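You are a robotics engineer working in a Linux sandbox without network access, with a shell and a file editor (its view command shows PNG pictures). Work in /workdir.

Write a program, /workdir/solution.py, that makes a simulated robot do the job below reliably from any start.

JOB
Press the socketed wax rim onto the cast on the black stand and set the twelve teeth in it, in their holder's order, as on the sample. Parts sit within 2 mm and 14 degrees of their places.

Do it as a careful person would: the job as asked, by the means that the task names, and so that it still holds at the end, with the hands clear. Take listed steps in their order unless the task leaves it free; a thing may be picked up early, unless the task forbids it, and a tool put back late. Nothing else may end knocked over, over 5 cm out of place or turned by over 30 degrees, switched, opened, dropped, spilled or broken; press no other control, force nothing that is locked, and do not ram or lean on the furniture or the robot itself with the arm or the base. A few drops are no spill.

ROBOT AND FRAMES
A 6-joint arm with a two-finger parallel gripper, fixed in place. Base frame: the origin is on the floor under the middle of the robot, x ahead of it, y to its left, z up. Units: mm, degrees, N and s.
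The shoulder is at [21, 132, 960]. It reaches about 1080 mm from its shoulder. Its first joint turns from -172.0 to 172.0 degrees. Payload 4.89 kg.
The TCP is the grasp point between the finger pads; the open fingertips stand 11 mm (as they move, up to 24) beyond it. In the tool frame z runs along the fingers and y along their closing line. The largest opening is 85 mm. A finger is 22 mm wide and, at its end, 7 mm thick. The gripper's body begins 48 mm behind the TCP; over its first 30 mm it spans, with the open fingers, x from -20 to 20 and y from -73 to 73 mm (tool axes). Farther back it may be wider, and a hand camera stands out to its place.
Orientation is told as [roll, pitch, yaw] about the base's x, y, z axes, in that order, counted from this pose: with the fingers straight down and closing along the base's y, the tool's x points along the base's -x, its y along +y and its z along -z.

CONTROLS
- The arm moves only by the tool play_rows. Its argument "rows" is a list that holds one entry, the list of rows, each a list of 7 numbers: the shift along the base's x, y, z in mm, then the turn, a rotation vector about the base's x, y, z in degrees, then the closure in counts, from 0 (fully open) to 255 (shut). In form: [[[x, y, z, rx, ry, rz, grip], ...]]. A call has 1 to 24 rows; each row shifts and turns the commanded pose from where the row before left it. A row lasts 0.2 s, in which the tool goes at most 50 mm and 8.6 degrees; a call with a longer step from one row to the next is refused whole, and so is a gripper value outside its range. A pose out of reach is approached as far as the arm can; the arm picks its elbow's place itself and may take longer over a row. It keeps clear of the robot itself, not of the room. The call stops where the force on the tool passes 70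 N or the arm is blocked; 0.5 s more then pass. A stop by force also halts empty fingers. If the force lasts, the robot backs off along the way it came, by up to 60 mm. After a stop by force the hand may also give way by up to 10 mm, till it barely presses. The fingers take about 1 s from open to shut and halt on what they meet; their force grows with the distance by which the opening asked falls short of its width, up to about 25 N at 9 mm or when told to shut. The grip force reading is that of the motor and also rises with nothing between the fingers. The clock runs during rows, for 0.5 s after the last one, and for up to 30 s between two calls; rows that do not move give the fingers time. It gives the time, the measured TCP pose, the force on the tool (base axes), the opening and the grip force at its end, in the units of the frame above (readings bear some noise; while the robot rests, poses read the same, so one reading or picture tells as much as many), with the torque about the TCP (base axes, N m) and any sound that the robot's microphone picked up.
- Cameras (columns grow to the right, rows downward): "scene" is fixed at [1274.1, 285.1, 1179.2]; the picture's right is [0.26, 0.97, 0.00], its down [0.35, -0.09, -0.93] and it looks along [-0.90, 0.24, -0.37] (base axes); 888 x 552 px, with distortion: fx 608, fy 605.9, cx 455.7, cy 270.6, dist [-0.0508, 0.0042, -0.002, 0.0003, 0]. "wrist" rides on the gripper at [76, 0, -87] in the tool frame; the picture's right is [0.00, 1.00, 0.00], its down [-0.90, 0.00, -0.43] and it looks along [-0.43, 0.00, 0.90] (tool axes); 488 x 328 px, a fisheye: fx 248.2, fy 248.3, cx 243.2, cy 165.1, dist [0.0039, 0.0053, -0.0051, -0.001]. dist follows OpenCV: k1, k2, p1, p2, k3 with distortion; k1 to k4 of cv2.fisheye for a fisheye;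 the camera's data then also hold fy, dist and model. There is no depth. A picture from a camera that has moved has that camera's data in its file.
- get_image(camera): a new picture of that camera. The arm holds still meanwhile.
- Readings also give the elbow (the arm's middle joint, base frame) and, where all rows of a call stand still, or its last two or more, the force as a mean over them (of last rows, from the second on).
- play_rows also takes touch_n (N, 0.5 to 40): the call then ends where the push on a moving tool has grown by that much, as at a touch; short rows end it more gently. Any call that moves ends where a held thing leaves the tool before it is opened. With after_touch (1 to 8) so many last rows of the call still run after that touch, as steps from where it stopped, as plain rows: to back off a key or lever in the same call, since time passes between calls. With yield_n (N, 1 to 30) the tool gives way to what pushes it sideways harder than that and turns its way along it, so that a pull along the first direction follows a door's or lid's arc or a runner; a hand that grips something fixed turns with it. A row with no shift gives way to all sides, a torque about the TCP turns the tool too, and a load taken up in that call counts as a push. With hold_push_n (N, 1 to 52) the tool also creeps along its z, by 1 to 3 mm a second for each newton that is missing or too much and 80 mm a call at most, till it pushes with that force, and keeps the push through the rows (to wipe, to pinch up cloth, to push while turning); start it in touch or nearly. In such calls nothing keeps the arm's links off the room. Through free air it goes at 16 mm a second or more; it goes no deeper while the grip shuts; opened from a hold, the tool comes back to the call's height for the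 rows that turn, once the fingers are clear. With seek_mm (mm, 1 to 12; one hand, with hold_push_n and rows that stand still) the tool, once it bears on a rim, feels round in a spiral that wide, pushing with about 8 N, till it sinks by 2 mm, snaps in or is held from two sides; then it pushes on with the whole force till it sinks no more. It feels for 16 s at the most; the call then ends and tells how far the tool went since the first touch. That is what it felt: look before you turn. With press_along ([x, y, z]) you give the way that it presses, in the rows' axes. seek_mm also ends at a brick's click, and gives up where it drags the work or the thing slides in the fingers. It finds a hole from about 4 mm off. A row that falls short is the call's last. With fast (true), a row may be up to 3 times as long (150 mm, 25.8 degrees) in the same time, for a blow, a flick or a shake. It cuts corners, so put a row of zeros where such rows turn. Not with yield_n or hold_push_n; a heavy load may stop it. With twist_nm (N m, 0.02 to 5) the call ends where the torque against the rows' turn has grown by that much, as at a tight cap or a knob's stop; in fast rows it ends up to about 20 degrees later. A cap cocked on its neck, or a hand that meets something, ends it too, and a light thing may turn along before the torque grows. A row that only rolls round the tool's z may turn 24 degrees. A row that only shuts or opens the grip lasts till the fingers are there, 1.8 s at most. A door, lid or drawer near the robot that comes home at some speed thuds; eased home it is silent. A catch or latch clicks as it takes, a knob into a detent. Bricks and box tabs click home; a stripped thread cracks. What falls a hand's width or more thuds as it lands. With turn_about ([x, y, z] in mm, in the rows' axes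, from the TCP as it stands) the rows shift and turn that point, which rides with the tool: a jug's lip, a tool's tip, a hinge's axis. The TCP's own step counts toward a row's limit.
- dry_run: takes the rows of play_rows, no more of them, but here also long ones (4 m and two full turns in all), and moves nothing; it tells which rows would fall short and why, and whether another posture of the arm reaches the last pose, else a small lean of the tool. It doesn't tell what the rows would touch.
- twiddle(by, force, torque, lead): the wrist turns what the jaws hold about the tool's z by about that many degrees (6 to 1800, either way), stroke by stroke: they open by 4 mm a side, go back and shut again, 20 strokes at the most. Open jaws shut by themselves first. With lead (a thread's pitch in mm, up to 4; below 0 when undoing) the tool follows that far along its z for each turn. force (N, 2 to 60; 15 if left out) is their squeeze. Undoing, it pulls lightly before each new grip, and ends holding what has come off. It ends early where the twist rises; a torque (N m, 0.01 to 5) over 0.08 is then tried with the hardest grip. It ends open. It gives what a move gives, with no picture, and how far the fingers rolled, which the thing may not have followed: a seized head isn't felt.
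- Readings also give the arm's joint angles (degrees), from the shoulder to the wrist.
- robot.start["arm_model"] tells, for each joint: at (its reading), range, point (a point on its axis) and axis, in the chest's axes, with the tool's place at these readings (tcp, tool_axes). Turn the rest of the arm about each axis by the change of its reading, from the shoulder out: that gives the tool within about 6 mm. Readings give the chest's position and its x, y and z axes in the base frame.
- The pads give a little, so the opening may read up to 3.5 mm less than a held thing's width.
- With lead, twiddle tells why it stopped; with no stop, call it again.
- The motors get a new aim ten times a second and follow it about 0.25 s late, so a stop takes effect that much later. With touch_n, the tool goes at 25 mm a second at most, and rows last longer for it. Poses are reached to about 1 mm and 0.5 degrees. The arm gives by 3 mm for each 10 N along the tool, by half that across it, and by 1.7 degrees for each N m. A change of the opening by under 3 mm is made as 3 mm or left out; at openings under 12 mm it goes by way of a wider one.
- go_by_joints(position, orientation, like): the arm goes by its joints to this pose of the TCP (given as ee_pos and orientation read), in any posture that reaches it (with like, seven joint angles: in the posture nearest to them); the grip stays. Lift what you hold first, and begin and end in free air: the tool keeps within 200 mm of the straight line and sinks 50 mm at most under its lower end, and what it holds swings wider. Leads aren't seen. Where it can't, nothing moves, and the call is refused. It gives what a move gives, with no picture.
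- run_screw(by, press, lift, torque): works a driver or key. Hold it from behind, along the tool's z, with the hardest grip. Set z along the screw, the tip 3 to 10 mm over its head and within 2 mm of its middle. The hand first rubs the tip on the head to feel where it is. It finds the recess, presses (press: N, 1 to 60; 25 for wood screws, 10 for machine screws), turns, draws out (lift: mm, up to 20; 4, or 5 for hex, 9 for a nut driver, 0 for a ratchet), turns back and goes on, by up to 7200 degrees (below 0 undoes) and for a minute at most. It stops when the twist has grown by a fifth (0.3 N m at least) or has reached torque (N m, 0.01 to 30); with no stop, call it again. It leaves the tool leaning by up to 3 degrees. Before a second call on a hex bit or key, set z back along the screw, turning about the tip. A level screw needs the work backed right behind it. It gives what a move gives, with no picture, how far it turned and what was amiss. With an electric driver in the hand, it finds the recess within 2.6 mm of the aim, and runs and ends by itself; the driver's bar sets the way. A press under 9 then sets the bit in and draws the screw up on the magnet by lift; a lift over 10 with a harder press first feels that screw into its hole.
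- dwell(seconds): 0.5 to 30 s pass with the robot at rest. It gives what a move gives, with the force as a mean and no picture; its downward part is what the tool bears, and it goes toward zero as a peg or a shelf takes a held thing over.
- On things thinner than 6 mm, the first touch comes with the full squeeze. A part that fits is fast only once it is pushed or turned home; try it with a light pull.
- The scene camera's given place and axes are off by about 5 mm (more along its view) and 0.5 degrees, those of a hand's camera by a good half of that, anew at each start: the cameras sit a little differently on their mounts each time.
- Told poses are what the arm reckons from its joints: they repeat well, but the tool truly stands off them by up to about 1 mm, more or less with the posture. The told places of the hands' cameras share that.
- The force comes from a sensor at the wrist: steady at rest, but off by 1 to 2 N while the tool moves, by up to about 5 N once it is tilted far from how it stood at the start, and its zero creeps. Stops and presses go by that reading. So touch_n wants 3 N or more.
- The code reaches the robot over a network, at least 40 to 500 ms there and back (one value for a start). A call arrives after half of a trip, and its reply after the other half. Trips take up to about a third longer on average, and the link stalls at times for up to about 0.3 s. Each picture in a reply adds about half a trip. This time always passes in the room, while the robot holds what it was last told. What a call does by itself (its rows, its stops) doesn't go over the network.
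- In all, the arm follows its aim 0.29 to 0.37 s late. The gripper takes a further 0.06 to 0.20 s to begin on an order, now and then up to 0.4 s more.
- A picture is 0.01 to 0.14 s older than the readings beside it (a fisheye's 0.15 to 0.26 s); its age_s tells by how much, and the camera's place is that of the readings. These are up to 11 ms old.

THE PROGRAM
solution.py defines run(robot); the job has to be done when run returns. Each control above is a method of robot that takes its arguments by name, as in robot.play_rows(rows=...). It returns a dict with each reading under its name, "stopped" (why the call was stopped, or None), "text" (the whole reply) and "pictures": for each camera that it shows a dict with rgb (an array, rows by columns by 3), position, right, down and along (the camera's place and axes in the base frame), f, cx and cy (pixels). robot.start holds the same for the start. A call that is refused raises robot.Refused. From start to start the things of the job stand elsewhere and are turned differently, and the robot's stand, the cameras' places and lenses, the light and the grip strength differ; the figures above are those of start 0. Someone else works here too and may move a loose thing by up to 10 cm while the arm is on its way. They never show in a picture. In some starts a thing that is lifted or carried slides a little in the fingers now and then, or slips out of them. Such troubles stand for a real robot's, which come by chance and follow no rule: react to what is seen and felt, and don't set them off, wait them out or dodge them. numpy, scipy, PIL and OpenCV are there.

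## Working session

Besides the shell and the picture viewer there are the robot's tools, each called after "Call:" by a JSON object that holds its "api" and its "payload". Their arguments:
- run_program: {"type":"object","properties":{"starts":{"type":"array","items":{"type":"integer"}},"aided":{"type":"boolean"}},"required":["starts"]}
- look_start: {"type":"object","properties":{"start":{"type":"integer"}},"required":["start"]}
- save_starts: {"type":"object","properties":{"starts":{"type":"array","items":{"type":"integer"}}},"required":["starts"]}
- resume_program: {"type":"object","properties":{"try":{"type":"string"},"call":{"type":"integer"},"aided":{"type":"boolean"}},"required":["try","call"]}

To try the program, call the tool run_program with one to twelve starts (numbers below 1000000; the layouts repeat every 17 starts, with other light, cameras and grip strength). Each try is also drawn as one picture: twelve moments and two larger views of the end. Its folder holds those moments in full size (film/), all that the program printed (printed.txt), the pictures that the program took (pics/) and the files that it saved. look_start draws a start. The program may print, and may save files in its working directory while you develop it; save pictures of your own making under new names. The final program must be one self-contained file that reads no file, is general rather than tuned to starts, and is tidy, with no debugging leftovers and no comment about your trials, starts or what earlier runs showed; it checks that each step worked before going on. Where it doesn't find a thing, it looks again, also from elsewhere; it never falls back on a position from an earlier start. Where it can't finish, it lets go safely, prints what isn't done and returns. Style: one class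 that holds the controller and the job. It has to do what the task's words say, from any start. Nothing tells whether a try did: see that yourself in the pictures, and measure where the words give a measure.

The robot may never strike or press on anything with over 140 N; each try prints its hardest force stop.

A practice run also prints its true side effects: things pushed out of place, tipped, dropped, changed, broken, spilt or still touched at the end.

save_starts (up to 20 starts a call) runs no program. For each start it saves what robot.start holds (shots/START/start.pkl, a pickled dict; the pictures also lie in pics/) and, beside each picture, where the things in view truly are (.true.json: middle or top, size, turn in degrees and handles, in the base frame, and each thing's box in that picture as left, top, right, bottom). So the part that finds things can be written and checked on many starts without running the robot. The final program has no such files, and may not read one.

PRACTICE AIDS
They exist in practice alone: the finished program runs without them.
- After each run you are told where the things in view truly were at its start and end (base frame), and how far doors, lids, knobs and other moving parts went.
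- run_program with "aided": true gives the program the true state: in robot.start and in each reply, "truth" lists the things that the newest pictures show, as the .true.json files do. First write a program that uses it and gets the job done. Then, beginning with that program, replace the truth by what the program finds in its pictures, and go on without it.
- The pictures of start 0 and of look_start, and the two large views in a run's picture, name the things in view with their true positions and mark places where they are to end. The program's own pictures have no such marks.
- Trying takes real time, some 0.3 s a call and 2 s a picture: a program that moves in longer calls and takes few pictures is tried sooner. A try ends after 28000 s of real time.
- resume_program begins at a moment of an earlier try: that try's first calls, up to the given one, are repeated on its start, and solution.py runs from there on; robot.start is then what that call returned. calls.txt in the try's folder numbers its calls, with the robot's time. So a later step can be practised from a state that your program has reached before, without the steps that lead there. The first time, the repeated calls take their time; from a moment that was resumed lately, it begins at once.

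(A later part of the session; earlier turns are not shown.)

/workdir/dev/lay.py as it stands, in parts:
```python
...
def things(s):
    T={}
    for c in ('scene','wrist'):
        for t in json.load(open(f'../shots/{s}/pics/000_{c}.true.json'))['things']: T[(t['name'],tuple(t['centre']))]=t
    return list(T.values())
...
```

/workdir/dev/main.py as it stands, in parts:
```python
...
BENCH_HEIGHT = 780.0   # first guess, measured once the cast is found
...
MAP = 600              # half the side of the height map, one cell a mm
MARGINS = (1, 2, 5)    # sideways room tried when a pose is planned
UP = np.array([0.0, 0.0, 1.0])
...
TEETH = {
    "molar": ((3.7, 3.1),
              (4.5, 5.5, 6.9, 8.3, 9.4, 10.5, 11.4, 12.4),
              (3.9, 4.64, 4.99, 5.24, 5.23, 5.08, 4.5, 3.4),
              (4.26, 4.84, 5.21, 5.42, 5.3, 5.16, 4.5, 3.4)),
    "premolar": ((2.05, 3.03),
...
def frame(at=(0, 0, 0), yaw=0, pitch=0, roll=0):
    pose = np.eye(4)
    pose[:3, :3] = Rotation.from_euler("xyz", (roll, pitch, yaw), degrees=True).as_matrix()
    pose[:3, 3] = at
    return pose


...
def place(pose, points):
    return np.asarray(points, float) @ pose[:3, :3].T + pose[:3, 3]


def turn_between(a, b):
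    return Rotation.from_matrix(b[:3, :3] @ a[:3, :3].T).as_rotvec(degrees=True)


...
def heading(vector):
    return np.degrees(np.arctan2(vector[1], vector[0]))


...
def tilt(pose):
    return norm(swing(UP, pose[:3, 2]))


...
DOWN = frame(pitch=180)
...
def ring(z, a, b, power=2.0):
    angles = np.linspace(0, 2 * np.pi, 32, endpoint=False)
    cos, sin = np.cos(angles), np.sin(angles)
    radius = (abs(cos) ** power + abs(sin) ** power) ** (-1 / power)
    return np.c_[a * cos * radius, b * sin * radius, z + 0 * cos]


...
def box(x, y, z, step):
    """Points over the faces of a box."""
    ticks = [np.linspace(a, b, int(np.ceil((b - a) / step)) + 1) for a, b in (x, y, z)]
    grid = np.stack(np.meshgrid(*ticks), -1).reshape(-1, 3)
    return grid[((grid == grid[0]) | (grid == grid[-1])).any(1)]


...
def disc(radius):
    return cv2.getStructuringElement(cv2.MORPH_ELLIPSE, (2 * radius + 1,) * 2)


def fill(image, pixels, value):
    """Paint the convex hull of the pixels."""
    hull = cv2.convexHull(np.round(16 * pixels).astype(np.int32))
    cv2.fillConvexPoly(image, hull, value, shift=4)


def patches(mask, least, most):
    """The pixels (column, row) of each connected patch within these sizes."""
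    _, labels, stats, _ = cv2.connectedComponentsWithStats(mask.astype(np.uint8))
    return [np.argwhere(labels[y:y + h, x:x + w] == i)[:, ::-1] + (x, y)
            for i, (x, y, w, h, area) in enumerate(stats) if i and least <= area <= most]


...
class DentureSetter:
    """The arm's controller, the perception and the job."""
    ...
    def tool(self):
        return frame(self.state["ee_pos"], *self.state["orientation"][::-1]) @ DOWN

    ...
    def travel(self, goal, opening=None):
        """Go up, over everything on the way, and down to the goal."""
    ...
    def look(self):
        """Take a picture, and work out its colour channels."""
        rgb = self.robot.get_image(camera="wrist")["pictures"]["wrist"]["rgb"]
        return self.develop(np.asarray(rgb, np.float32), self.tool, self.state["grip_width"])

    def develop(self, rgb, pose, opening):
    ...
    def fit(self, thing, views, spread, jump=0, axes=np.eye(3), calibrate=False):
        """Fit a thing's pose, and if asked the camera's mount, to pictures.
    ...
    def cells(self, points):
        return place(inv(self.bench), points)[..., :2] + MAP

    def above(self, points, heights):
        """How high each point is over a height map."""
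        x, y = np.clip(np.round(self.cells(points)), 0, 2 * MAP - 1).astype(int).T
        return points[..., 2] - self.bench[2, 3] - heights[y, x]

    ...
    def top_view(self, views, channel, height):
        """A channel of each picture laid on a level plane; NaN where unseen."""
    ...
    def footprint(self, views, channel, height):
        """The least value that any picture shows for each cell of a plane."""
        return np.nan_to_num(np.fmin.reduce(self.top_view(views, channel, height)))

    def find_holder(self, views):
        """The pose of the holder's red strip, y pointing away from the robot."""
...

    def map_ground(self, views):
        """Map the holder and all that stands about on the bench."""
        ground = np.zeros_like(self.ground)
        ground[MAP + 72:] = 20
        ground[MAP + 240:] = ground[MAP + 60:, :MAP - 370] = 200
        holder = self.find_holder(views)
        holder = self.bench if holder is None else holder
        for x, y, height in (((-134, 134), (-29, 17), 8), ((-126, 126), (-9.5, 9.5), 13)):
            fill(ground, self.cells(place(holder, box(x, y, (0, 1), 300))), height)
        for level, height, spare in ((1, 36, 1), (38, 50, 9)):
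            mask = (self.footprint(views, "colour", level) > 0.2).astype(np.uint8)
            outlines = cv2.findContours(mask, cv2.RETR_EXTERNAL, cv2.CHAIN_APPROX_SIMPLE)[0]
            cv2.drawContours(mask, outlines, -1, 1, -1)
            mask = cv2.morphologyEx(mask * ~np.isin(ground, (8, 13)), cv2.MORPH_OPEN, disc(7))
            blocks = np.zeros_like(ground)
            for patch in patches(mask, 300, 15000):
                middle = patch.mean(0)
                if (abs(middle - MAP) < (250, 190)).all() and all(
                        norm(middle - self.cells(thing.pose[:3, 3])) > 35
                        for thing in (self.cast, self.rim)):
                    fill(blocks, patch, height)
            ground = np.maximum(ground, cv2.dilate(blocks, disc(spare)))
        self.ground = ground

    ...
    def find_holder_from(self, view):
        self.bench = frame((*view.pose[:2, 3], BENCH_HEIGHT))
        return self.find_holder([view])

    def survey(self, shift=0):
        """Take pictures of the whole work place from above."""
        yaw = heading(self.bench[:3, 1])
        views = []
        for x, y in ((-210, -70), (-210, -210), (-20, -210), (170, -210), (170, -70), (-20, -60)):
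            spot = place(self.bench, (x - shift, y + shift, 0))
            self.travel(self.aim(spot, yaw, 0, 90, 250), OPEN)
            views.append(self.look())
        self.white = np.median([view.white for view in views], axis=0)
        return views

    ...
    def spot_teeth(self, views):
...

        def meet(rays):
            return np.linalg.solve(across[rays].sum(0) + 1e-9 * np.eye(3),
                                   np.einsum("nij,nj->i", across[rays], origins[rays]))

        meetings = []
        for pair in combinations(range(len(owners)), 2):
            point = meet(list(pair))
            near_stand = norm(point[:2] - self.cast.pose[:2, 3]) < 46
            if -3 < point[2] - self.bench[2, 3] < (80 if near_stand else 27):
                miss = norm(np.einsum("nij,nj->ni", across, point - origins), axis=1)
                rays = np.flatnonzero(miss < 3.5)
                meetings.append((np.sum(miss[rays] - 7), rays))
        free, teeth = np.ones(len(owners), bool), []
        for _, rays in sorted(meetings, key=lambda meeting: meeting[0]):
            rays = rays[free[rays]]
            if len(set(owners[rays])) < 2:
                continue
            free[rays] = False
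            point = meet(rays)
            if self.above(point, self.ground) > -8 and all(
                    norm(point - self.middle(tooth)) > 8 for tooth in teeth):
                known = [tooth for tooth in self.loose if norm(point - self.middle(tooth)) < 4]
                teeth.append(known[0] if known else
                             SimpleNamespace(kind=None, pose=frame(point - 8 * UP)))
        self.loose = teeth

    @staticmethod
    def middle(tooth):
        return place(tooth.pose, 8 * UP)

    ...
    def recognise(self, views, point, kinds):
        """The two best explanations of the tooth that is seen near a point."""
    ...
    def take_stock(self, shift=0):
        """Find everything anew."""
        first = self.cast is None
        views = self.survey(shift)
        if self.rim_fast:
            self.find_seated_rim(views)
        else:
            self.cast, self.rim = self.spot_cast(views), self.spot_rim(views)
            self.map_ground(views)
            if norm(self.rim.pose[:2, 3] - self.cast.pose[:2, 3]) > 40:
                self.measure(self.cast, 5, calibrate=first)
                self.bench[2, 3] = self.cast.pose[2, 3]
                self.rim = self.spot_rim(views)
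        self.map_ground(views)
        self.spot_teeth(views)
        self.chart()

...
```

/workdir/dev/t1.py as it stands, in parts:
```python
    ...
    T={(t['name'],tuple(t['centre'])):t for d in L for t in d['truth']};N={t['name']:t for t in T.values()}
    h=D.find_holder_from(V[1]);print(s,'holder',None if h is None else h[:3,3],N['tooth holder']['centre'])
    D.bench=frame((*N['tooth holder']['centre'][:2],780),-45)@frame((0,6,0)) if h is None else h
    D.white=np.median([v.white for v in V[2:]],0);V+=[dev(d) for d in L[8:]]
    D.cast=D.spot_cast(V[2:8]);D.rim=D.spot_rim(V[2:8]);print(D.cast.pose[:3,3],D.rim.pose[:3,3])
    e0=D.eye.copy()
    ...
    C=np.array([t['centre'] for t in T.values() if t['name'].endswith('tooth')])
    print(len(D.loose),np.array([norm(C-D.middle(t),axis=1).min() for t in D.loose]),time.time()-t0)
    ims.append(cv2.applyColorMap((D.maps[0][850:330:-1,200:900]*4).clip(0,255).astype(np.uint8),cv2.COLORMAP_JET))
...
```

View /workdir/start0/pics/000_scene.png

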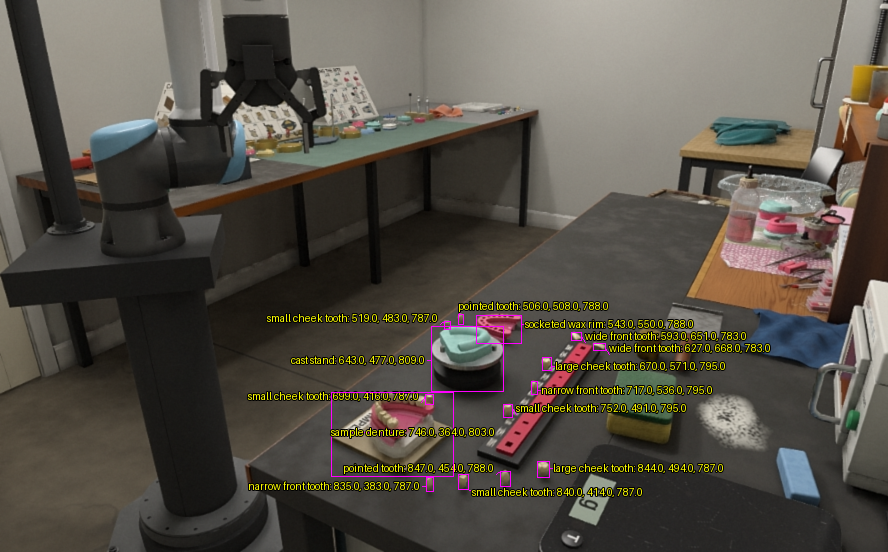

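View /workdir/start0/pics/000_wrist.png

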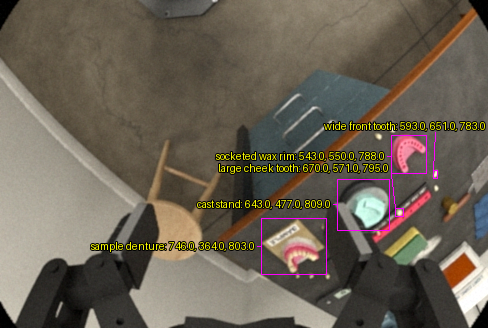

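```bash
cd /workdir/dev && cat > t0.py <<'E'
from lay import *
for s in range(17):
    T=things(s);N={t['name']:t for t in T}
    st=pickle.load(open(f'../shots/{s}/start.pkl','rb'))
    o=[s,np.round(st['ee_pos']),np.round(st['chest position'])]
    for n in ('tooth holder','cast stand'):
        if n in N:
            c=N[n]['centre'];o+=[n[:5],round(np.hypot(*c[:2])),round(np.degrees(np.arctan2(c[1],c[0]))),N[n]['yaw']]
    print(*o)
print(things(0)[:3])
E
python t0.py
cat > t2.py <<'E'
from main import *
import pickle,time,sys
np.set_printoptions(suppress=True,precision=2,linewidth=170)
for s in (12,1):
    st=pickle.load(open(f'../shots/{s%17}/start.pkl','rb'));D=DentureSetter(SimpleNamespace(start=st))
    L=pickle.load(open(f'../runs/007_start{s}/log.pkl','rb'))[1:]
    G={}
    for d in L: G.setdefault(tuple(d['tag'][0]['centre']),[]).append(d)
    def dev(d): D.state=d['read'];return D.develop(d['pic']['rgb'].astype(np.float32),D.tool,85)
    KN={'large cheek tooth':'molar','small cheek tooth':'premolar','pointed tooth':'canine','narrow front tooth':'narrow incisor','wide front tooth':'wide incisor'}
    first=True
    for c,ds in G.items():
        t=ds[0]['tag'][0];V=[dev(d) for d in ds]
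        if first:
            th=SimpleNamespace(kind=KN[t['name']],pose=frame((*c[:2],t['foot_top_z'][0]),t['yaw']))
            for _ in range(2): print('cal',D.fit(th,V,(1,1,1,.1,.1,1),24,calibrate=True),D.eye[:3,3])
            first=False
        t0=time.time();b=D.recognise(V[:3],np.array(c),TEETH)
        print(t['name'],t['yaw'],t['tilt'],len(V),[(g.kind,round(g.misfit,2),heading(g.pose[:3,0]).round(),tilt(g.pose).round(),D.middle(g)-c) for g in b],round(time.time()-t0,1))
E
python t2.py
```

```text
0 [ 481.  263. 1048.] [  0.  -0. 960.] cast  801 37 -180.0
1 [ 266.  572. 1044.] [ -0.  -0. 960.] tooth 803 40 -45.0 cast  661 36 53.0
2 [ 151.  489. 1062.] [ -0.  -0. 960.] cast  756 34 -148.0
3 [ 190.  517. 1083.] [ -0.  -0. 960.] cast  750 36 -82.0
4 [ 597.   12. 1070.] [  0.   0. 960.] cast  784 40 -47.0
5 [ 142.  441. 1058.] [ -0.   0. 960.] cast  729 41 165.0
6 [ 561.   -2. 1044.] [  0.   0. 960.] cast  795 28 -109.0
7 [ 568.   18. 1131.] [ -0.  -0. 960.] cast  798 28 64.0
8 [ 560.  -36. 1085.] [  0.  -0. 960.] cast  664 29 -49.0
9 [ 256.  536. 1138.] [ -0.   0. 960.] cast  746 26 -139.0
10 [ 530.  180. 1064.] [ -0.  -0. 960.] cast  740 41 -40.0
11 [ 446.  397. 1123.] [  0.   0. 960.] cast  676 28 129.0
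12 [ 159.  486. 1121.] [ -0.  -0. 960.] cast  630 40 -42.0
13 [ 581. -184. 1083.] [ -0.   0. 960.] cast  678 20 -7.0
14 [ 373.  277. 1042.] [ -0.   0. 960.] tooth 818 33 -45.0 cast  691 32 69.0
15 [ 335.  476. 1099.] [  0.  -0. 960.] tooth 803 40 -45.0 cast  692 46 43.0
16 [ 598.   98. 1107.] [  0.   0. 960.] cast  763 30 -42.0
[{'name': 'cast stand', 'centre': [643.0, 477.0, 809.0], 'size': [88.0, 88.0, 57.0], 'yaw': -180.0, 'tilt': 0, 'foot_top_z': [780.0, 837.0], 'box': [337, 179, 389, 230]}, {'name': 'large cheek tooth', 'centre': [670.0, 571.0, 795.0], 'size': [10.0, 11.0, 13.0], 'yaw': 156.0, 'tilt': 0, 'foot_top_z': [788.0, 801.0], 'box': [395, 208, 403, 216]}, {'name': 'small cheek tooth', 'centre': [519.0, 483.0, 787.0], 'size': [7.0, 9.0, 14.0], 'yaw': -21.0, 'tilt': 0, 'foot_top_z': [780.0, 794.0]}]
cal 0.23061161721016665 [ 76.03   0.34 -84.9 ]
cal 0.22906171895301253 [ 75.59   0.28 -85.17]
large cheek tooth 122.0 0 8 [('molar', np.float64(0.23), np.float64(122.0), np.float64(0.0), array([-0.19, -0.13,  2.72])), ('molar', np.float64(0.46), np.float64(28.0), np.float64(2.0), array([-0.12, -0.19,  2.77]))] 0.2
small cheek tooth -155.0 0 1 [] 0.0
small cheek tooth 157.0 0 9 [('premolar', np.float64(0.21), np.float64(156.0), np.float64(0.0), array([-0.31, -0.25,  2.59])), ('wide incisor', np.float64(0.58), np.float64(66.0), np.float64(1.0), array([-1.44,  0.18,  0.34]))] 0.2
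pointed tooth 153.0 0 2 [('canine', np.float64(0.12), np.float64(152.0), np.float64(0.0), array([-0.76,  0.34,  1.58])), ('canine', np.float64(0.4), np.float64(82.0), np.float64(1.0), array([-0.71,  0.25,  1.46]))] 0.1
wide front tooth -21.0 0 13 [('wide incisor', np.float64(0.16), np.float64(160.0), np.float64(0.0), array([-0.41,  0.21,  1.6 ])), ('premolar', np.float64(0.59), np.float64(63.0), np.float64(1.0), array([-0.35,  0.4 ,  3.07]))] 0.2
wide front tooth -105.0 0 7 [('wide incisor', np.float64(0.14), np.float64(74.0), np.float64(0.0), array([-0.43, -0.3 ,  1.69])), ('canine', np.float64(0.5), np.float64(166.0), np.float64(1.0), array([-0.51, -0.3 ,  1.94]))] 0.2
narrow front tooth -175.0 0 7 [('narrow incisor', np.float64(0.18), np.float64(4.0), np.float64(0.0), array([-0.03,  0.72,  2.76])), ('narrow incisor', np.float64(0.58), np.float64(70.0), np.float64(1.0), array([0.03, 0.69, 2.75]))] 0.2
cal 0.2595921923674477 [ 74.14   1.58 -88.1 ]
cal 0.26057172046642085 [ 73.58   1.56 -88.59]
large cheek tooth 2.0 0 4 [('molar', np.float64(0.28), np.float64(2.0), np.float64(0.0), array([ 0.48, -0.56,  2.63])), ('molar', np.float64(0.5), np.float64(95.0), np.float64(0.0), array([ 0.62, -0.67,  2.68]))] 0.2
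small cheek tooth -60.0 0 1 [] 0.0
small cheek tooth 16.0 0 7 [('premolar', np.float64(0.15), np.float64(16.0), np.float64(1.0), array([-0.24, -0.11,  2.82])), ('canine', np.float64(0.55), np.float64(17.0), np.float64(1.0), array([-0.29, -0.3 ,  2.31]))] 0.2
pointed tooth -131.0 0 10 [('canine', np.float64(0.12), np.float64(48.0), np.float64(0.0), array([ 0.12, -0.57,  1.86])), ('canine', np.float64(0.38), np.float64(140.0), np.float64(0.0), array([ 0.02, -0.54,  1.86]))] 0.2
wide front tooth -118.0 0 4 [('wide incisor', np.float64(0.12), np.float64(62.0), np.float64(0.0), array([ 0.34, -0.46,  1.69])), ('canine', np.float64(0.46), np.float64(152.0), np.float64(0.0), array([ 0.4 , -0.44,  1.98]))] 0.2
pointed tooth 147.0 0 3 [('canine', np.float64(0.09), np.float64(146.0), np.float64(0.0), array([-0.24, -0.05,  1.96])), ('canine', np.float64(0.4), np.float64(53.0), np.float64(0.0), array([-0.37, -0.1 ,  1.99]))] 0.2
small cheek tooth 137.0 0 1 [] 0.0
```

```bash
cd /workdir/dev && cat > t3.py <<'E'
from main import *
import pickle,time,sys
ims=[]
for s in (18,25,27):
    st=pickle.load(open(f'../shots/{s%17}/start.pkl','rb'));D=DentureSetter(SimpleNamespace(start=st))
    L=pickle.load(open(f'../runs/014_start{s}/log.pkl','rb'));t0=time.time()
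    def dev(d):
        D.state=d['read'];v=D.develop(d['pic']['rgb'].astype(np.float32),D.tool,85);v.R,v.G,v.B=cv2.split(d['pic']['rgb'].astype(np.float32));return v
    V=[dev(d) for d in L[2:8]]
    T={(t['name'],tuple(t['centre'])):t for d in L for t in d['truth']};N={t['name']:t for t in T.values()}
    D.bench=frame((*N['tooth holder']['centre'][:2],780),-45)@frame((0,6,0))
    a=np.dstack([np.nan_to_num(np.nanmedian(D.top_view(V,c,1),0)) for c in 'BGR'])
    b=cv2.applyColorMap((D.footprint(V,'colour',1)*640).clip(0,255).astype(np.uint8),cv2.COLORMAP_JET)
    ims.append(np.hstack([x[800:330:-1,220:920] for x in (a,b)]))
cv2.imwrite('../v/a.png',np.vstack(ims))
E
python t3.py 2>/dev/null
```

```text
(no output)
```

View /workdir/v/a.png

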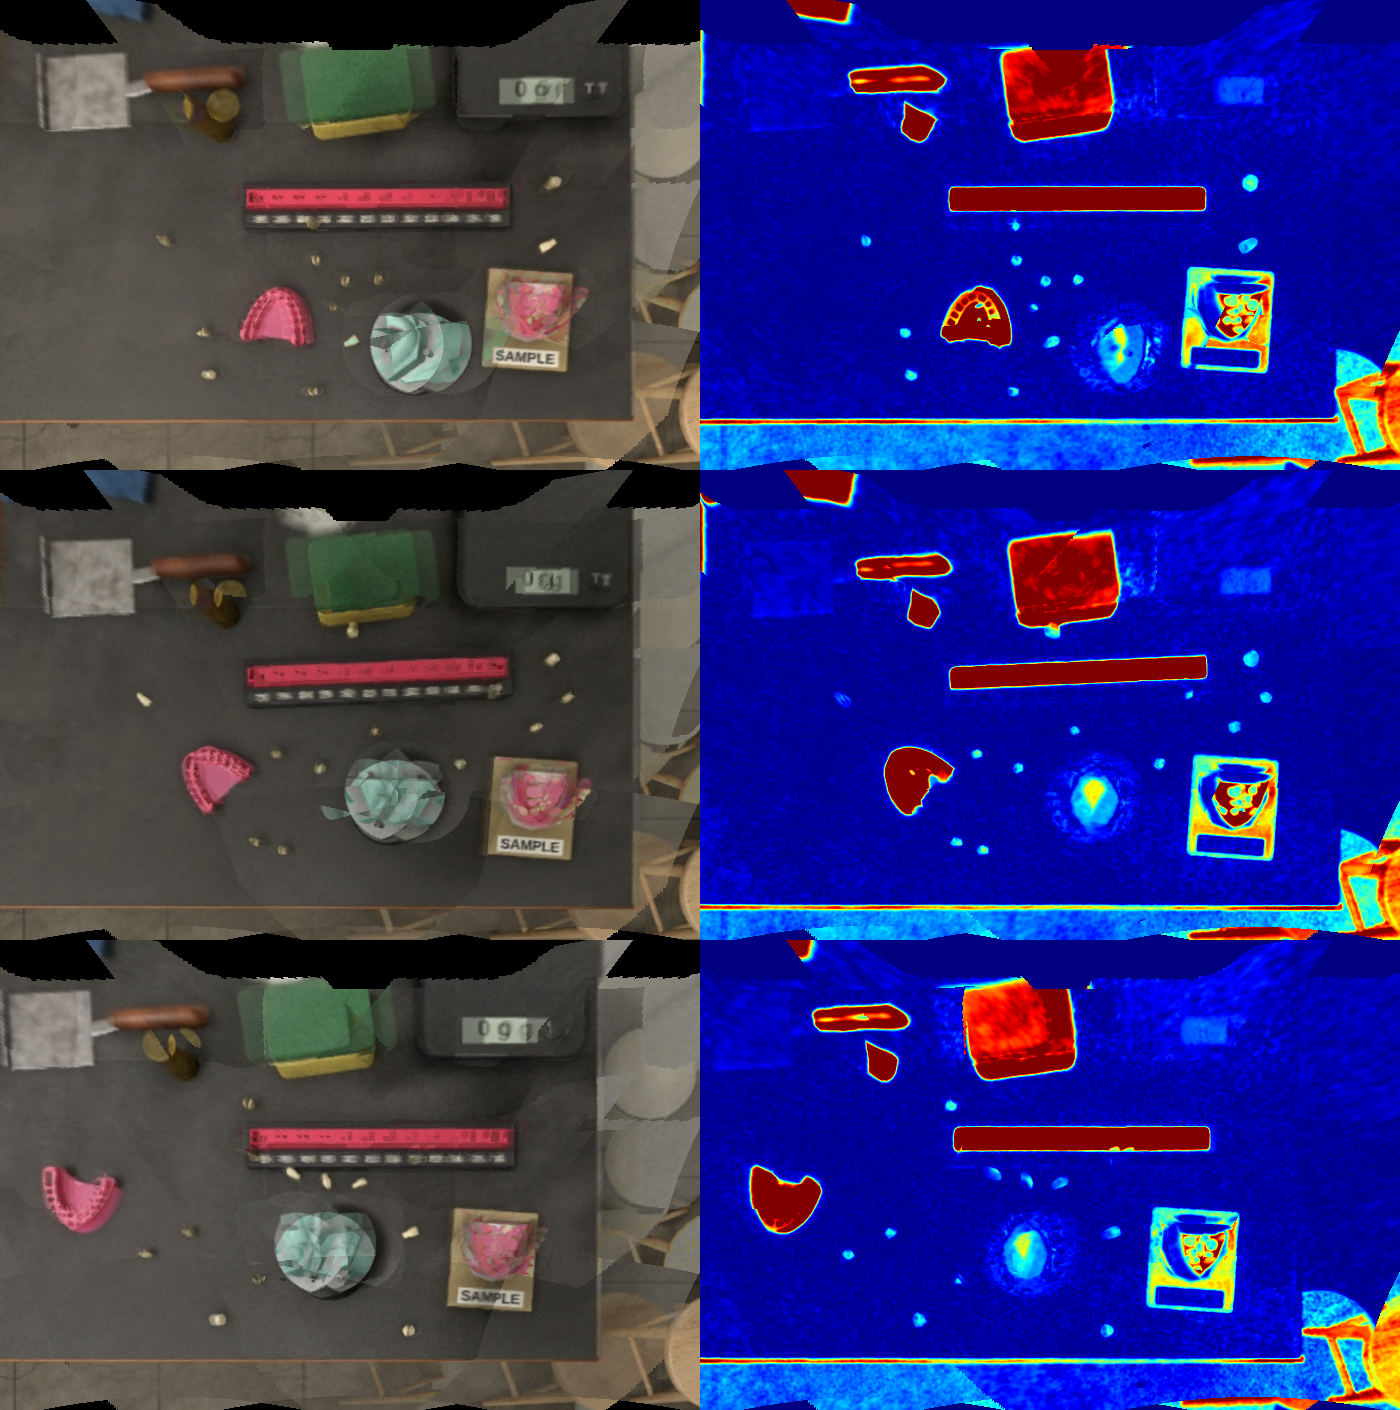

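```bash
cd /workdir/dev && python - <<'E'
s=open('main.py').read()
a=s.index('    def map_ground(self, views):');b=s.index('    def survey(self, shift=0):')
s=s[:a]+'''    def square_bench(self, views):
        """Line the map up with the bench's orange front edge."""
        points = np.argwhere(self.footprint(views, "red", 0) > 0.12)[:, ::-1] - MAP
        points = points[(points[:, 1] < -100) & (abs(points[:, 0] + 80) < 280)]
        lines = []
        for yaw in np.arange(-30, 30, 0.25):
            offsets = np.round(points @ frame(yaw=yaw)[:2, 1]).astype(int) + 2 * MAP
            counts = np.convolve(np.bincount(offsets, minlength=4 * MAP),
                                 [-1, -1, 0, 0, 0, 1, 2, 1, 0, 0, 0, -1, -1], "same")
            lines.append((counts.max(), yaw, np.argmax(counts) - 2 * MAP))
        strength, yaw, offset = max(lines)
        if strength > 700:
            self.bench = self.bench @ frame(yaw=yaw) @ frame((0, offset - FRONT, 0))

    def map_ground(self, views):
        """Map the holder, the sample and all that stands behind them."""
        ground = np.zeros_like(self.ground)
        ground[MAP + 70:] = 20
        ground[MAP + 240:] = ground[MAP + 60:, :MAP - 370] = 200
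        holder = self.find_holder(views)
        if holder is None:
            raise RuntimeError("the tooth holder was not found")
        for x, y, height in (((-134, 134), (-29, 17), 8), ((-126, 126), (-9.5, 9.5), 13)):
            fill(ground, self.cells(place(holder, box(x, y, (0, 1), 300))), height)
        colour = self.footprint(views, "colour", 1) * ~np.isin(ground, (8, 13))
        colour[:MAP + FRONT + 6] = 0
        for thing in (self.cast, self.rim):
            fill(colour, self.cells(place(thing.pose, ring(0, 44, 44))), 0)
        mask = cv2.morphologyEx((colour > 0.13).astype(np.uint8), cv2.MORPH_CLOSE, disc(2))
        outlines = cv2.findContours(mask, cv2.RETR_EXTERNAL, cv2.CHAIN_APPROX_SIMPLE)[0]
        cv2.drawContours(mask, outlines, -1, 1, -1)
        for patch in patches(cv2.morphologyEx(mask, cv2.MORPH_OPEN, disc(10)), 400, 15000):
            x, y = patch.mean(0) - MAP
            if abs(x) < 250 and y < 190:
                block = np.zeros_like(ground)
                fill(block, patch, 1)
                if y < 0:
                    block = np.maximum(3 * block, 48 * cv2.erode(block, disc(5)))
                ground = np.maximum(ground, block if y < 0 else 36 * block)
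        self.ground = ground

    # ----------------------------------------------------- finding things

    def find_bench(self):
        """Look round for the tooth holder; the bench is mapped from there."""
        for radius, bearing in product((660, 560), (35, 50, 20, 70, 0)):
            self.travel(frame(yaw=bearing) @ frame((radius, 0, BENCH_HEIGHT + 310), 0, -20) @ DOWN)
            self.bench = frame((*self.tool[:2, 3], BENCH_HEIGHT))
            holder = self.find_holder([self.look()])
            if holder is not None:
                self.bench = holder
                return
        raise RuntimeError("the tooth holder was not found")

'''+s[b:]
s=s.replace('''MARGINS = (1, 2, 5) ''','''FRONT = -222           # the bench's front edge in the map
MARGINS = (1, 2, 5) ''')
s=s.replace('''            if self.above(point, self.ground) > -8 and all(
                    norm(point - self.middle(tooth)) > 8 for tooth in teeth):''','''            if self.on_bench(point) and all(norm(point - self.middle(t)) > 8 for t in teeth):''')
s=s.replace('''SimpleNamespace(kind=None, pose=frame(point - 8 * UP)))
        self.loose = teeth
''','''SimpleNamespace(kind=None, pose=frame(point - 8 * UP), rays=len(rays)))
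        self.loose = teeth

    def on_bench(self, point):
        x, y = self.cells(point) - MAP
        return y > FRONT + 3 and x < 300 and self.above(point, self.ground) > -8
''')
s=s.replace('''        views = self.survey(shift)
        if self.rim_fast:''','''        views = self.survey(shift)
        if first:
            self.square_bench(views)
        if self.rim_fast:''')
open('main.py','w').write(s)
t=open('t1.py').read()
t=t.replace("h=D.find_holder_from(V[1]);print(s,'holder',None if h is None else h[:3,3],N['tooth holder']['centre'])","h=None")
t=t.replace("    D.cast=D.spot_cast","    b0=D.bench;D.square_bench(V[2:8]);print(s,(inv(b0)@D.bench)[:2,3],heading(D.bench[:3,0]))\n    D.cast=D.spot_cast")
t=t.replace("time.time()-t0)","[t.rays for t in D.loose],time.time()-t0)")
open('t1.py','w').write(t)
E
python t1.py; ls ../runs/012_start0 ../runs/012_start0/pics | head -20; head -5 ../runs/012_start0/calls.txt
```

```text
18 [-0.  1.] -45.00000000000001
[531.88 390.04 780.  ] [460.19 505.76 795.7 ]
cast 0.3 [535.38 386.33 779.29] 53.3 [536.0, 386.0, 809.0] 53.0 [ 78.73  -2.87 -88.16] [-0.2  -0.4   0.26]
rim 0.08 [461.65 503.37 794.99] [463.45 505.56 795.25] 128.1 [466.0, 508.0, 788.0] 128.0
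13 [  1.     1.07   1.18   0.41   0.99   0.53   1.65   1.73   0.96   1.39   0.66   0.97 131.17] [6, 6, 6, 6, 5, 5, 5, 5, 4, 3, 3, 3, 2] 2.6645398139953613
20 [0. 9.] -45.00000000000001
[617.76 441.61 780.  ] [505.58 561.29 795.7 ]
cast 0.27 [610.37 437.13 780.62] -82.2 [610.0, 437.0, 809.0] -82.0 [ 81.82  -3.37 -90.93] [-0.63  0.33 -0.1 ]
rim 0.1 [499.04 555.84 796.32] [497.55 556.41 796.18] -81.1 [494.0, 555.0, 788.0] -81.0
14 [ 2.42  2.3   1.05  1.94  1.19  1.39  1.28  1.72  1.46  1.83  3.45  2.75 94.12 74.09] [6, 6, 6, 6, 5, 5, 5, 5, 5, 5, 4, 3, 3, 2] 2.41272234916687
25 [  0. -15.] -45.00000000000001
[574.14 328.69 780.  ] [468.   467.65 795.7 ]
cast 0.33 [578.04 327.06 780.57] -48.7 [578.0, 327.0, 809.0] -49.0 [ 75.39  -1.73 -91.37] [ 0.12  0.06 -0.05]
rim 0.11 [471.25 467.68 796.27] [471.66 468.78 796.62] 179.7 [472.0, 472.0, 788.0] 180.0
15 [  1.04   1.23   3.97   2.14   0.82   1.34   1.3    1.4    1.36   2.19   1.96   2.23  63.45  86.64 137.17] [6, 6, 6, 5, 5, 5, 5, 5, 4, 3, 3, 3, 3, 2, 2] 2.602944850921631
27 [-0.  2.] -45.00000000000001
[562.04 482.4  780.  ] [431.78 695.78 795.7 ]
cast 0.34 [561.63 480.9  780.47] -40.1 [561.0, 481.0, 809.0] -40.0 [ 77.09   0.22 -89.94] [0.09 0.37 0.16]
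rim 0.11 [430.41 696.13 796.17] [428.63 695.28 796.24] -57.0 [426.0, 694.0, 788.0] -57.0
13 [  1.99   2.02   1.7    2.21   2.     1.81   1.     1.32   2.74   2.12   2.28   0.95 105.34] [6, 6, 6, 6, 5, 5, 5, 5, 4, 3, 3, 3, 2] 2.7621030807495117
28 [-0. -4.] -45.00000000000001
[595.13 305.93 780.  ] [498.38 376.38 795.7 ]
cast 0.32 [598.59 313.06 780.04] 128.9 [599.0, 313.0, 809.0] 129.0 [ 72.05   2.79 -82.17] [-0.19  0.34  0.04]
rim 0.09 [498.34 380.96 795.74] [499.45 380.84 795.66] 26.2 [501.0, 378.0, 788.0] 26.0
13 [  1.11   2.33   2.48   0.9    1.26   1.94   0.49   2.62   2.58   0.88   4.26   2.2  103.5 ] [6, 6, 6, 6, 6, 6, 5, 5, 5, 5, 4, 2, 2] 2.75740647315979
../runs/012_start0:
calls.txt
film
film.png
log.pkl
pics
printed.txt
solution.py

../runs/012_start0/pics:
044_wrist.json
044_wrist.png
048_wrist.json
048_wrist.png
050_wrist.json
050_wrist.png
053_wrist.json
053_wrist.png
056_wrist.json
056_wrist.png
1 2.7 s play_rows
2 5.3 s play_rows
3 7.0 s play_rows
4 9.0 s play_rows
5 9.4 s get_image
```

View /workdir/v/a.png

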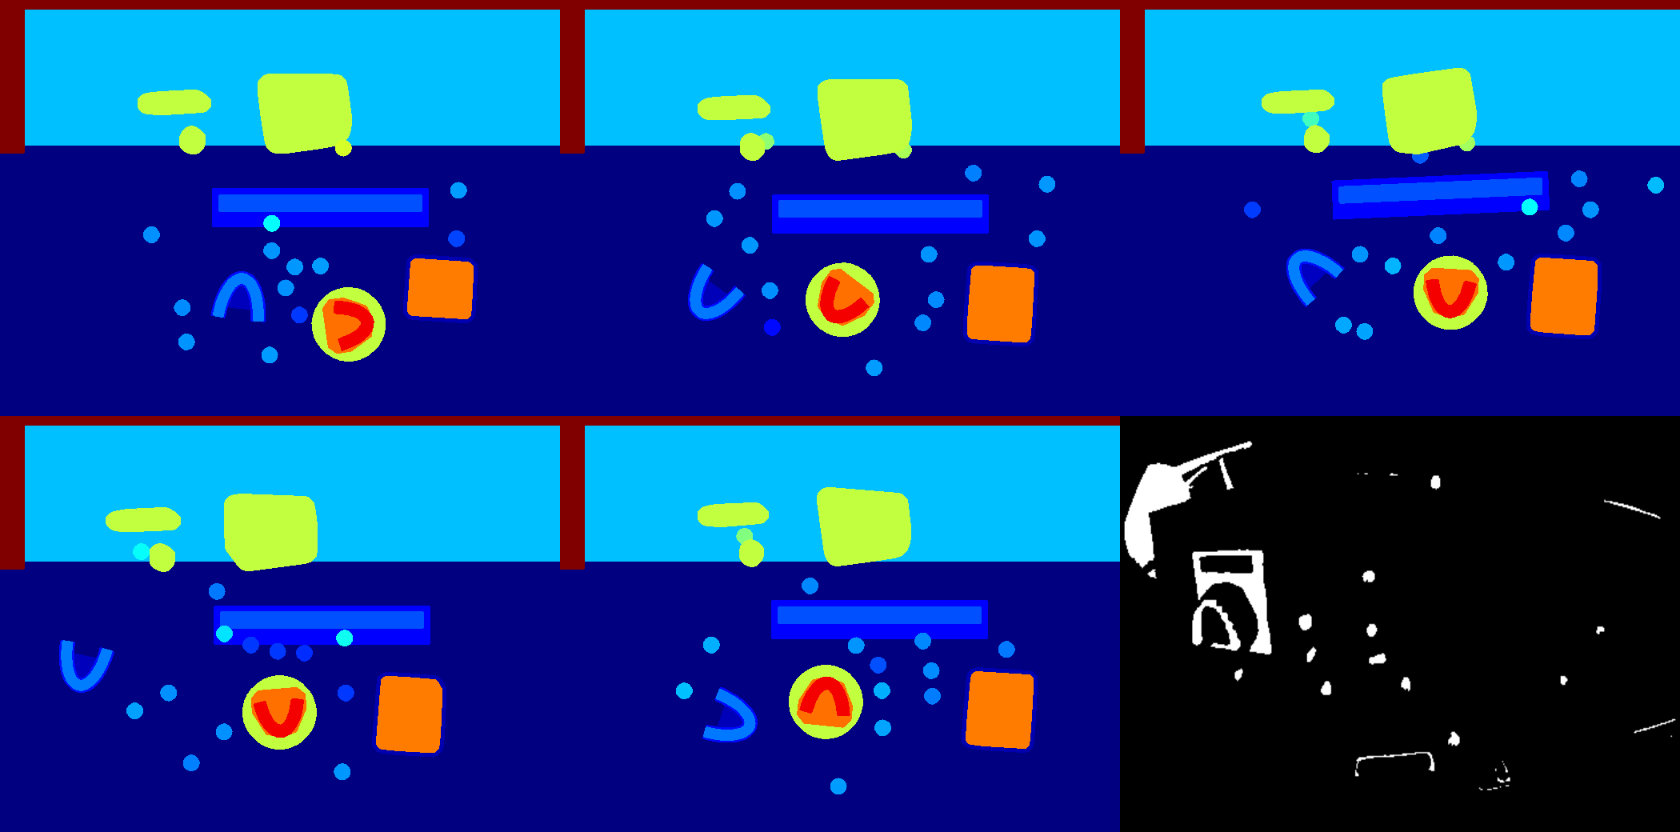

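```bash
cd /workdir/dev && python - <<'E'
s=open('main.py').read()
s=s.replace(", rays=len(rays)","")
s=s.replace('''        x, y = self.cells(point) - MAP
        return y > FRONT + 3 and x < 300 and self.above(point, self.ground) > -8
''','''        """Could this be the middle of a tooth on the bench, holder or stand?"""
        if norm(point[:2] - self.cast.pose[:2, 3]) < 46:
            return 0 < point[2] - self.bench[2, 3] < 80
        x, y = self.cells(point) - MAP
        heights = self.above(point + ring(0, 5, 5), self.ground)
        return (y > FRONT + 3 and x < 300 and point[2] - self.bench[2, 3] < 27
                and (abs(heights - 6) < 8).any())
''')
s=s.replace('''            near_stand = norm(point[:2] - self.cast.pose[:2, 3]) < 46
            if -3 < point[2] - self.bench[2, 3] < (80 if near_stand else 27):
''','''            if self.on_bench(point):
''')
s=s.replace('''        ground[MAP + 70:] = 20
''','''        ground[MAP + 70:, MAP + 25:] = ground[MAP + 70:, :MAP - 210] = ground[MAP + 110:] = 30
''')
s=s.replace('''            if self.on_bench(point):
''','''            if abs(point[2] - self.bench[2, 3] - 40) < 45 and self.on_bench(point):
''')
open('main.py','w').write(s)
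E
cat > hooks.py <<'E'


# ---- development hooks
import pickle, time, functools, traceback
np.set_printoptions(suppress=True, precision=2, linewidth=200)
LOG = dict(views=[], fits=[], truth=[]); DEPTH = [0]; CALLS = [0]; TR = open('trace.txt', 'w')
def P(pose): return f"{pose[:3,3].round(2)} yaw {heading(pose[:3,0]):.1f} tilt {tilt(pose):.1f}"
def show(a):
    if isinstance(a, SimpleNamespace):
        if hasattr(a, 'kind'): return f"<{a.kind} {P(a.pose)}" + (f" m={a.misfit:.2f}" if hasattr(a, 'misfit') else '') + ">"
        if hasattr(a, 'n'): return f"v{a.n}"
        if hasattr(a, 'opening'): return f"<grasp {P(a.pose)} op {a.opening:.1f} cost {getattr(a,'cost',0):.1f}>"
    if isinstance(a, np.ndarray) and a.shape == (4, 4): return P(a)
    if isinstance(a, np.ndarray) and a.size > 6: return '..'
    if isinstance(a, (list, tuple)): return '(' + ','.join(map(show, a)) + ')'
    if isinstance(a, dict): return '{}'
    if isinstance(a, float): return f"{a:.2f}"
    return str(a)
def T(*a): print(f"{CALLS[0]:4d}" + ' ' * DEPTH[0], *a, file=TR, flush=True)
def trace(name):
    f = getattr(DentureSetter, name)
    @functools.wraps(f)
    def g(self, *a, **k):
        T(name, *map(show, a)); DEPTH[0] += 1
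        if name in ('attempt',): snap(self, a)
        try:
            r = f(self, *a, **k)
            if r is not None: T('->', show(r))
            return r
        except RuntimeError as e:
            T('!!', e); raise
        finally: DEPTH[0] -= 1
    setattr(DentureSetter, name, g)
def snap(self, a): pass
for n in '''find_bench take_stock inspect recognise measure confirm take let_go set_down lay_rim press_rim rim_holds seat_rim move_to_open line_up
 lower sits_well choose set_tooth measure_raised free_hand feel_down nudge check_all'''.split():
    if hasattr(DentureSetter, n): trace(n)
_fit, _look = DentureSetter.fit, DentureSetter.look
def fit(self, thing, views, *a, **k):
    import sys
    before, eye = thing.pose.copy(), self.eye.copy(); r = _fit(self, thing, views, *a, **k)
    if sys._getframe(1).f_code.co_name not in ('<lambda>', 'recognise'):
        LOG['fits'].append(dict(kind=thing.kind, before=before, pose=thing.pose.copy(), views=[v.n for v in views], a=a, k=k, misfit=r, eye0=eye, eye=self.eye.copy(),
            others=[(t.kind, t.pose.copy()) for t in (*self.seated.values(), self.held) if t and t is not thing], rim=self.rim.pose.copy(), fast=self.rim_fast))
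        T(f"fit#{len(LOG['fits'])-1}", show(thing), show(views), f"misfit {r:.2f} d {thing.pose[:3,3]-before[:3,3]} {turn_between(before, thing.pose).round(1)}", self.eye[:3, 3] if k.get('calibrate') else '')
    return r
def look(self):
    v = _look(self); v.n = CALLS[0]
    LOG['views'].append(dict(n=v.n, pose=v.pose, opening=v.opening, white=self.white, eye=self.eye.copy())); return v
DentureSetter.fit, DentureSetter.look = fit, look
class Spy:
    def __init__(s, r): s.r = r; s.start = r.start; s.Refused = r.Refused
    def __getattr__(s, n):
        def g(**k):
            CALLS[0] += 1; r = getattr(s.r, n)(**k)
            if r.get('truth') and n == 'get_image': LOG['truth'].append((CALLS[0], r['truth']))
            heard = [l for l in r['text'].splitlines() if l.startswith('heard')]
            if n == 'play_rows' and (r['stopped'] or heard or len(k['rows'][0]) == 1 or 'hold_push_n' in k):
                T('  ~', (r['stopped'] or '')[:60], heard or '', r['ee_pos'], 'F', r['ft_force'], 'w', r['grip_width'], r['finger_force'])
            return r
        return g
def run(robot):
    D = DentureSetter(Spy(robot)); t0 = time.process_time()
    try: D.run()
    except Exception: traceback.print_exc(); T(traceback.format_exc())
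    LOG.update(start={k: v for k, v in robot.start.items()}, bench=D.bench, ground=D.ground.astype(np.uint8))
    pickle.dump(LOG, open('log.pkl', 'wb'))
    print('calls', CALLS[0], 'clock', D.state['clock'], 'cpu', round(time.process_time() - t0))
E
cat > mk.sh <<'E'
#!/bin/sh
cd /workdir/dev && cat main.py hooks.py "$@" > ../solution.py && python -c "import ast;ast.parse(open('../solution.py').read())"
E
cat > stop1.py <<'E'
def attempt(self, step, *a, tries=4):
    if self.cast is None: self.take_stock()
    step(*a); return True
DentureSetter.attempt = attempt
E
chmod +x mk.sh; ./mk.sh stop1.py; sed -i 's/\[t.rays for t in D.loose\],//' t1.py; python t1.py | grep -E '^1[0-9] \[ *[0-9]'
```

```text
14 [  1.     1.07   1.18   0.41   0.99   0.53   1.65   1.73   0.96   1.39   0.66   0.97 137.52 134.81] 2.620508909225464
13 [ 2.42  2.3   1.05  1.94  1.19  1.39  1.28  1.72  1.46  1.83  1.24  2.75 94.62] 2.388641357421875
15 [ 1.04  1.23  3.97  2.14  0.82  1.34  1.3   1.4   1.36  2.19  1.96  2.23 18.44 86.64 61.75] 2.5135412216186523
13 [  1.99   2.02   1.7    2.21   2.     1.81   1.     1.32   2.74   2.12   2.28   0.95 106.81] 2.4979262351989746
14 [  1.11   2.33   2.48   0.9    1.26   1.94   0.49   2.62   2.58   0.88   4.26   2.2  110.51  99.62] 2.536259174346924
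```

Call:
{"api": "run_program", "payload": {"starts": [1], "aided": true}}

```text
start 1: the program ran to its end; ended at 653 s after 374 calls; force stops 0; side effects: none; picture: runs/015_start1/film.png
truly, at the start (base frame, mm): cast stand middle [536.0, 386.0, 809.0], turned 53.0 degrees; large cheek tooth middle [556.0, 544.0, 795.0], turned 2.0 degrees; small cheek tooth middle [539.0, 485.0, 787.0], turned -60.0 degrees; small cheek tooth middle [377.0, 514.0, 787.0], turned 16.0 degrees; pointed tooth middle [403.0, 548.0, 788.0], turned -131.0 degrees; wide front tooth middle [708.0, 367.0, 783.0], turned -104.0 degrees; wide front tooth middle [440.0, 640.0, 788.0], turned -118.0 degrees; pointed tooth middle [439.0, 429.0, 788.0], turned 147.0 degrees; small cheek tooth middle [533.0, 520.0, 787.0], turned 137.0 degrees; small cheek tooth middle [563.0, 463.0, 787.0], turned 119.0 degrees; large cheek tooth middle [752.0, 408.0, 787.0], turned 26.0 degrees; socketed wax rim middle [466.0, 507.0, 788.0], turned 128.0 degrees; tall snuffing thimble middle [559.0, 686.0, 797.0], turned -45.0 degrees; hot rim plate middle [533.0, 768.0, 789.0], turned -42.0 degrees; tooth holder middle [615.0, 516.0, 786.0], turned -45.0 degrees
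truly, at the end (base frame, mm): cast stand middle [536.0, 386.0, 809.0], turned 53.0 degrees; large cheek tooth middle [539.0, 413.0, 847.0], turned -47.0 degrees; small cheek tooth middle [539.0, 485.0, 787.0], turned -60.0 degrees; small cheek tooth middle [545.0, 406.0, 847.0], turned -51.0 degrees; pointed tooth middle [403.0, 548.0, 788.0], turned -131.0 degrees; narrow front tooth middle [556.0, 385.0, 848.0], turned -78.0 degrees; wide front tooth middle [793.0, 382.0, 783.0], turned -110.0 degrees; wide front tooth middle [557.0, 377.0, 848.0], turned 79.0 degrees; pointed tooth middle [554.0, 393.0, 849.0], turned -66.0 degrees; small cheek tooth middle [533.0, 520.0, 787.0], turned 137.0 degrees; small cheek tooth middle [550.0, 399.0, 847.0], turned -58.0 degrees; large cheek tooth middle [752.0, 408.0, 787.0], turned 26.0 degrees; socketed wax rim middle [538.0, 385.0, 838.0], turned 54.0 degrees; sample denture middle [640.0, 329.0, 803.0], turned -49.0 degrees; tooth holder middle [615.0, 516.0, 786.0], turned -45.0 degrees; kitchen scale tare button middle [837.0, 441.0, 799.0], slid to -0.0 (shut 0.0, open 2.0)
truly, parts that move: kitchen scale tare button slides from 0 (shut) to 2 (open) mm: -0 at the start, -0 to -0 on the way, -0 at the end; curing box door turns from 0 (shut) to 115 (open) degrees: 0 at the start, 0 to 0 on the way, 0 at the end
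Gave up: no loose wide incisor was found.
Not done: tooth 21, tooth 22, tooth 23, tooth 24, tooth 25, tooth 26
calls 374 clock 653.3 cpu 13
```

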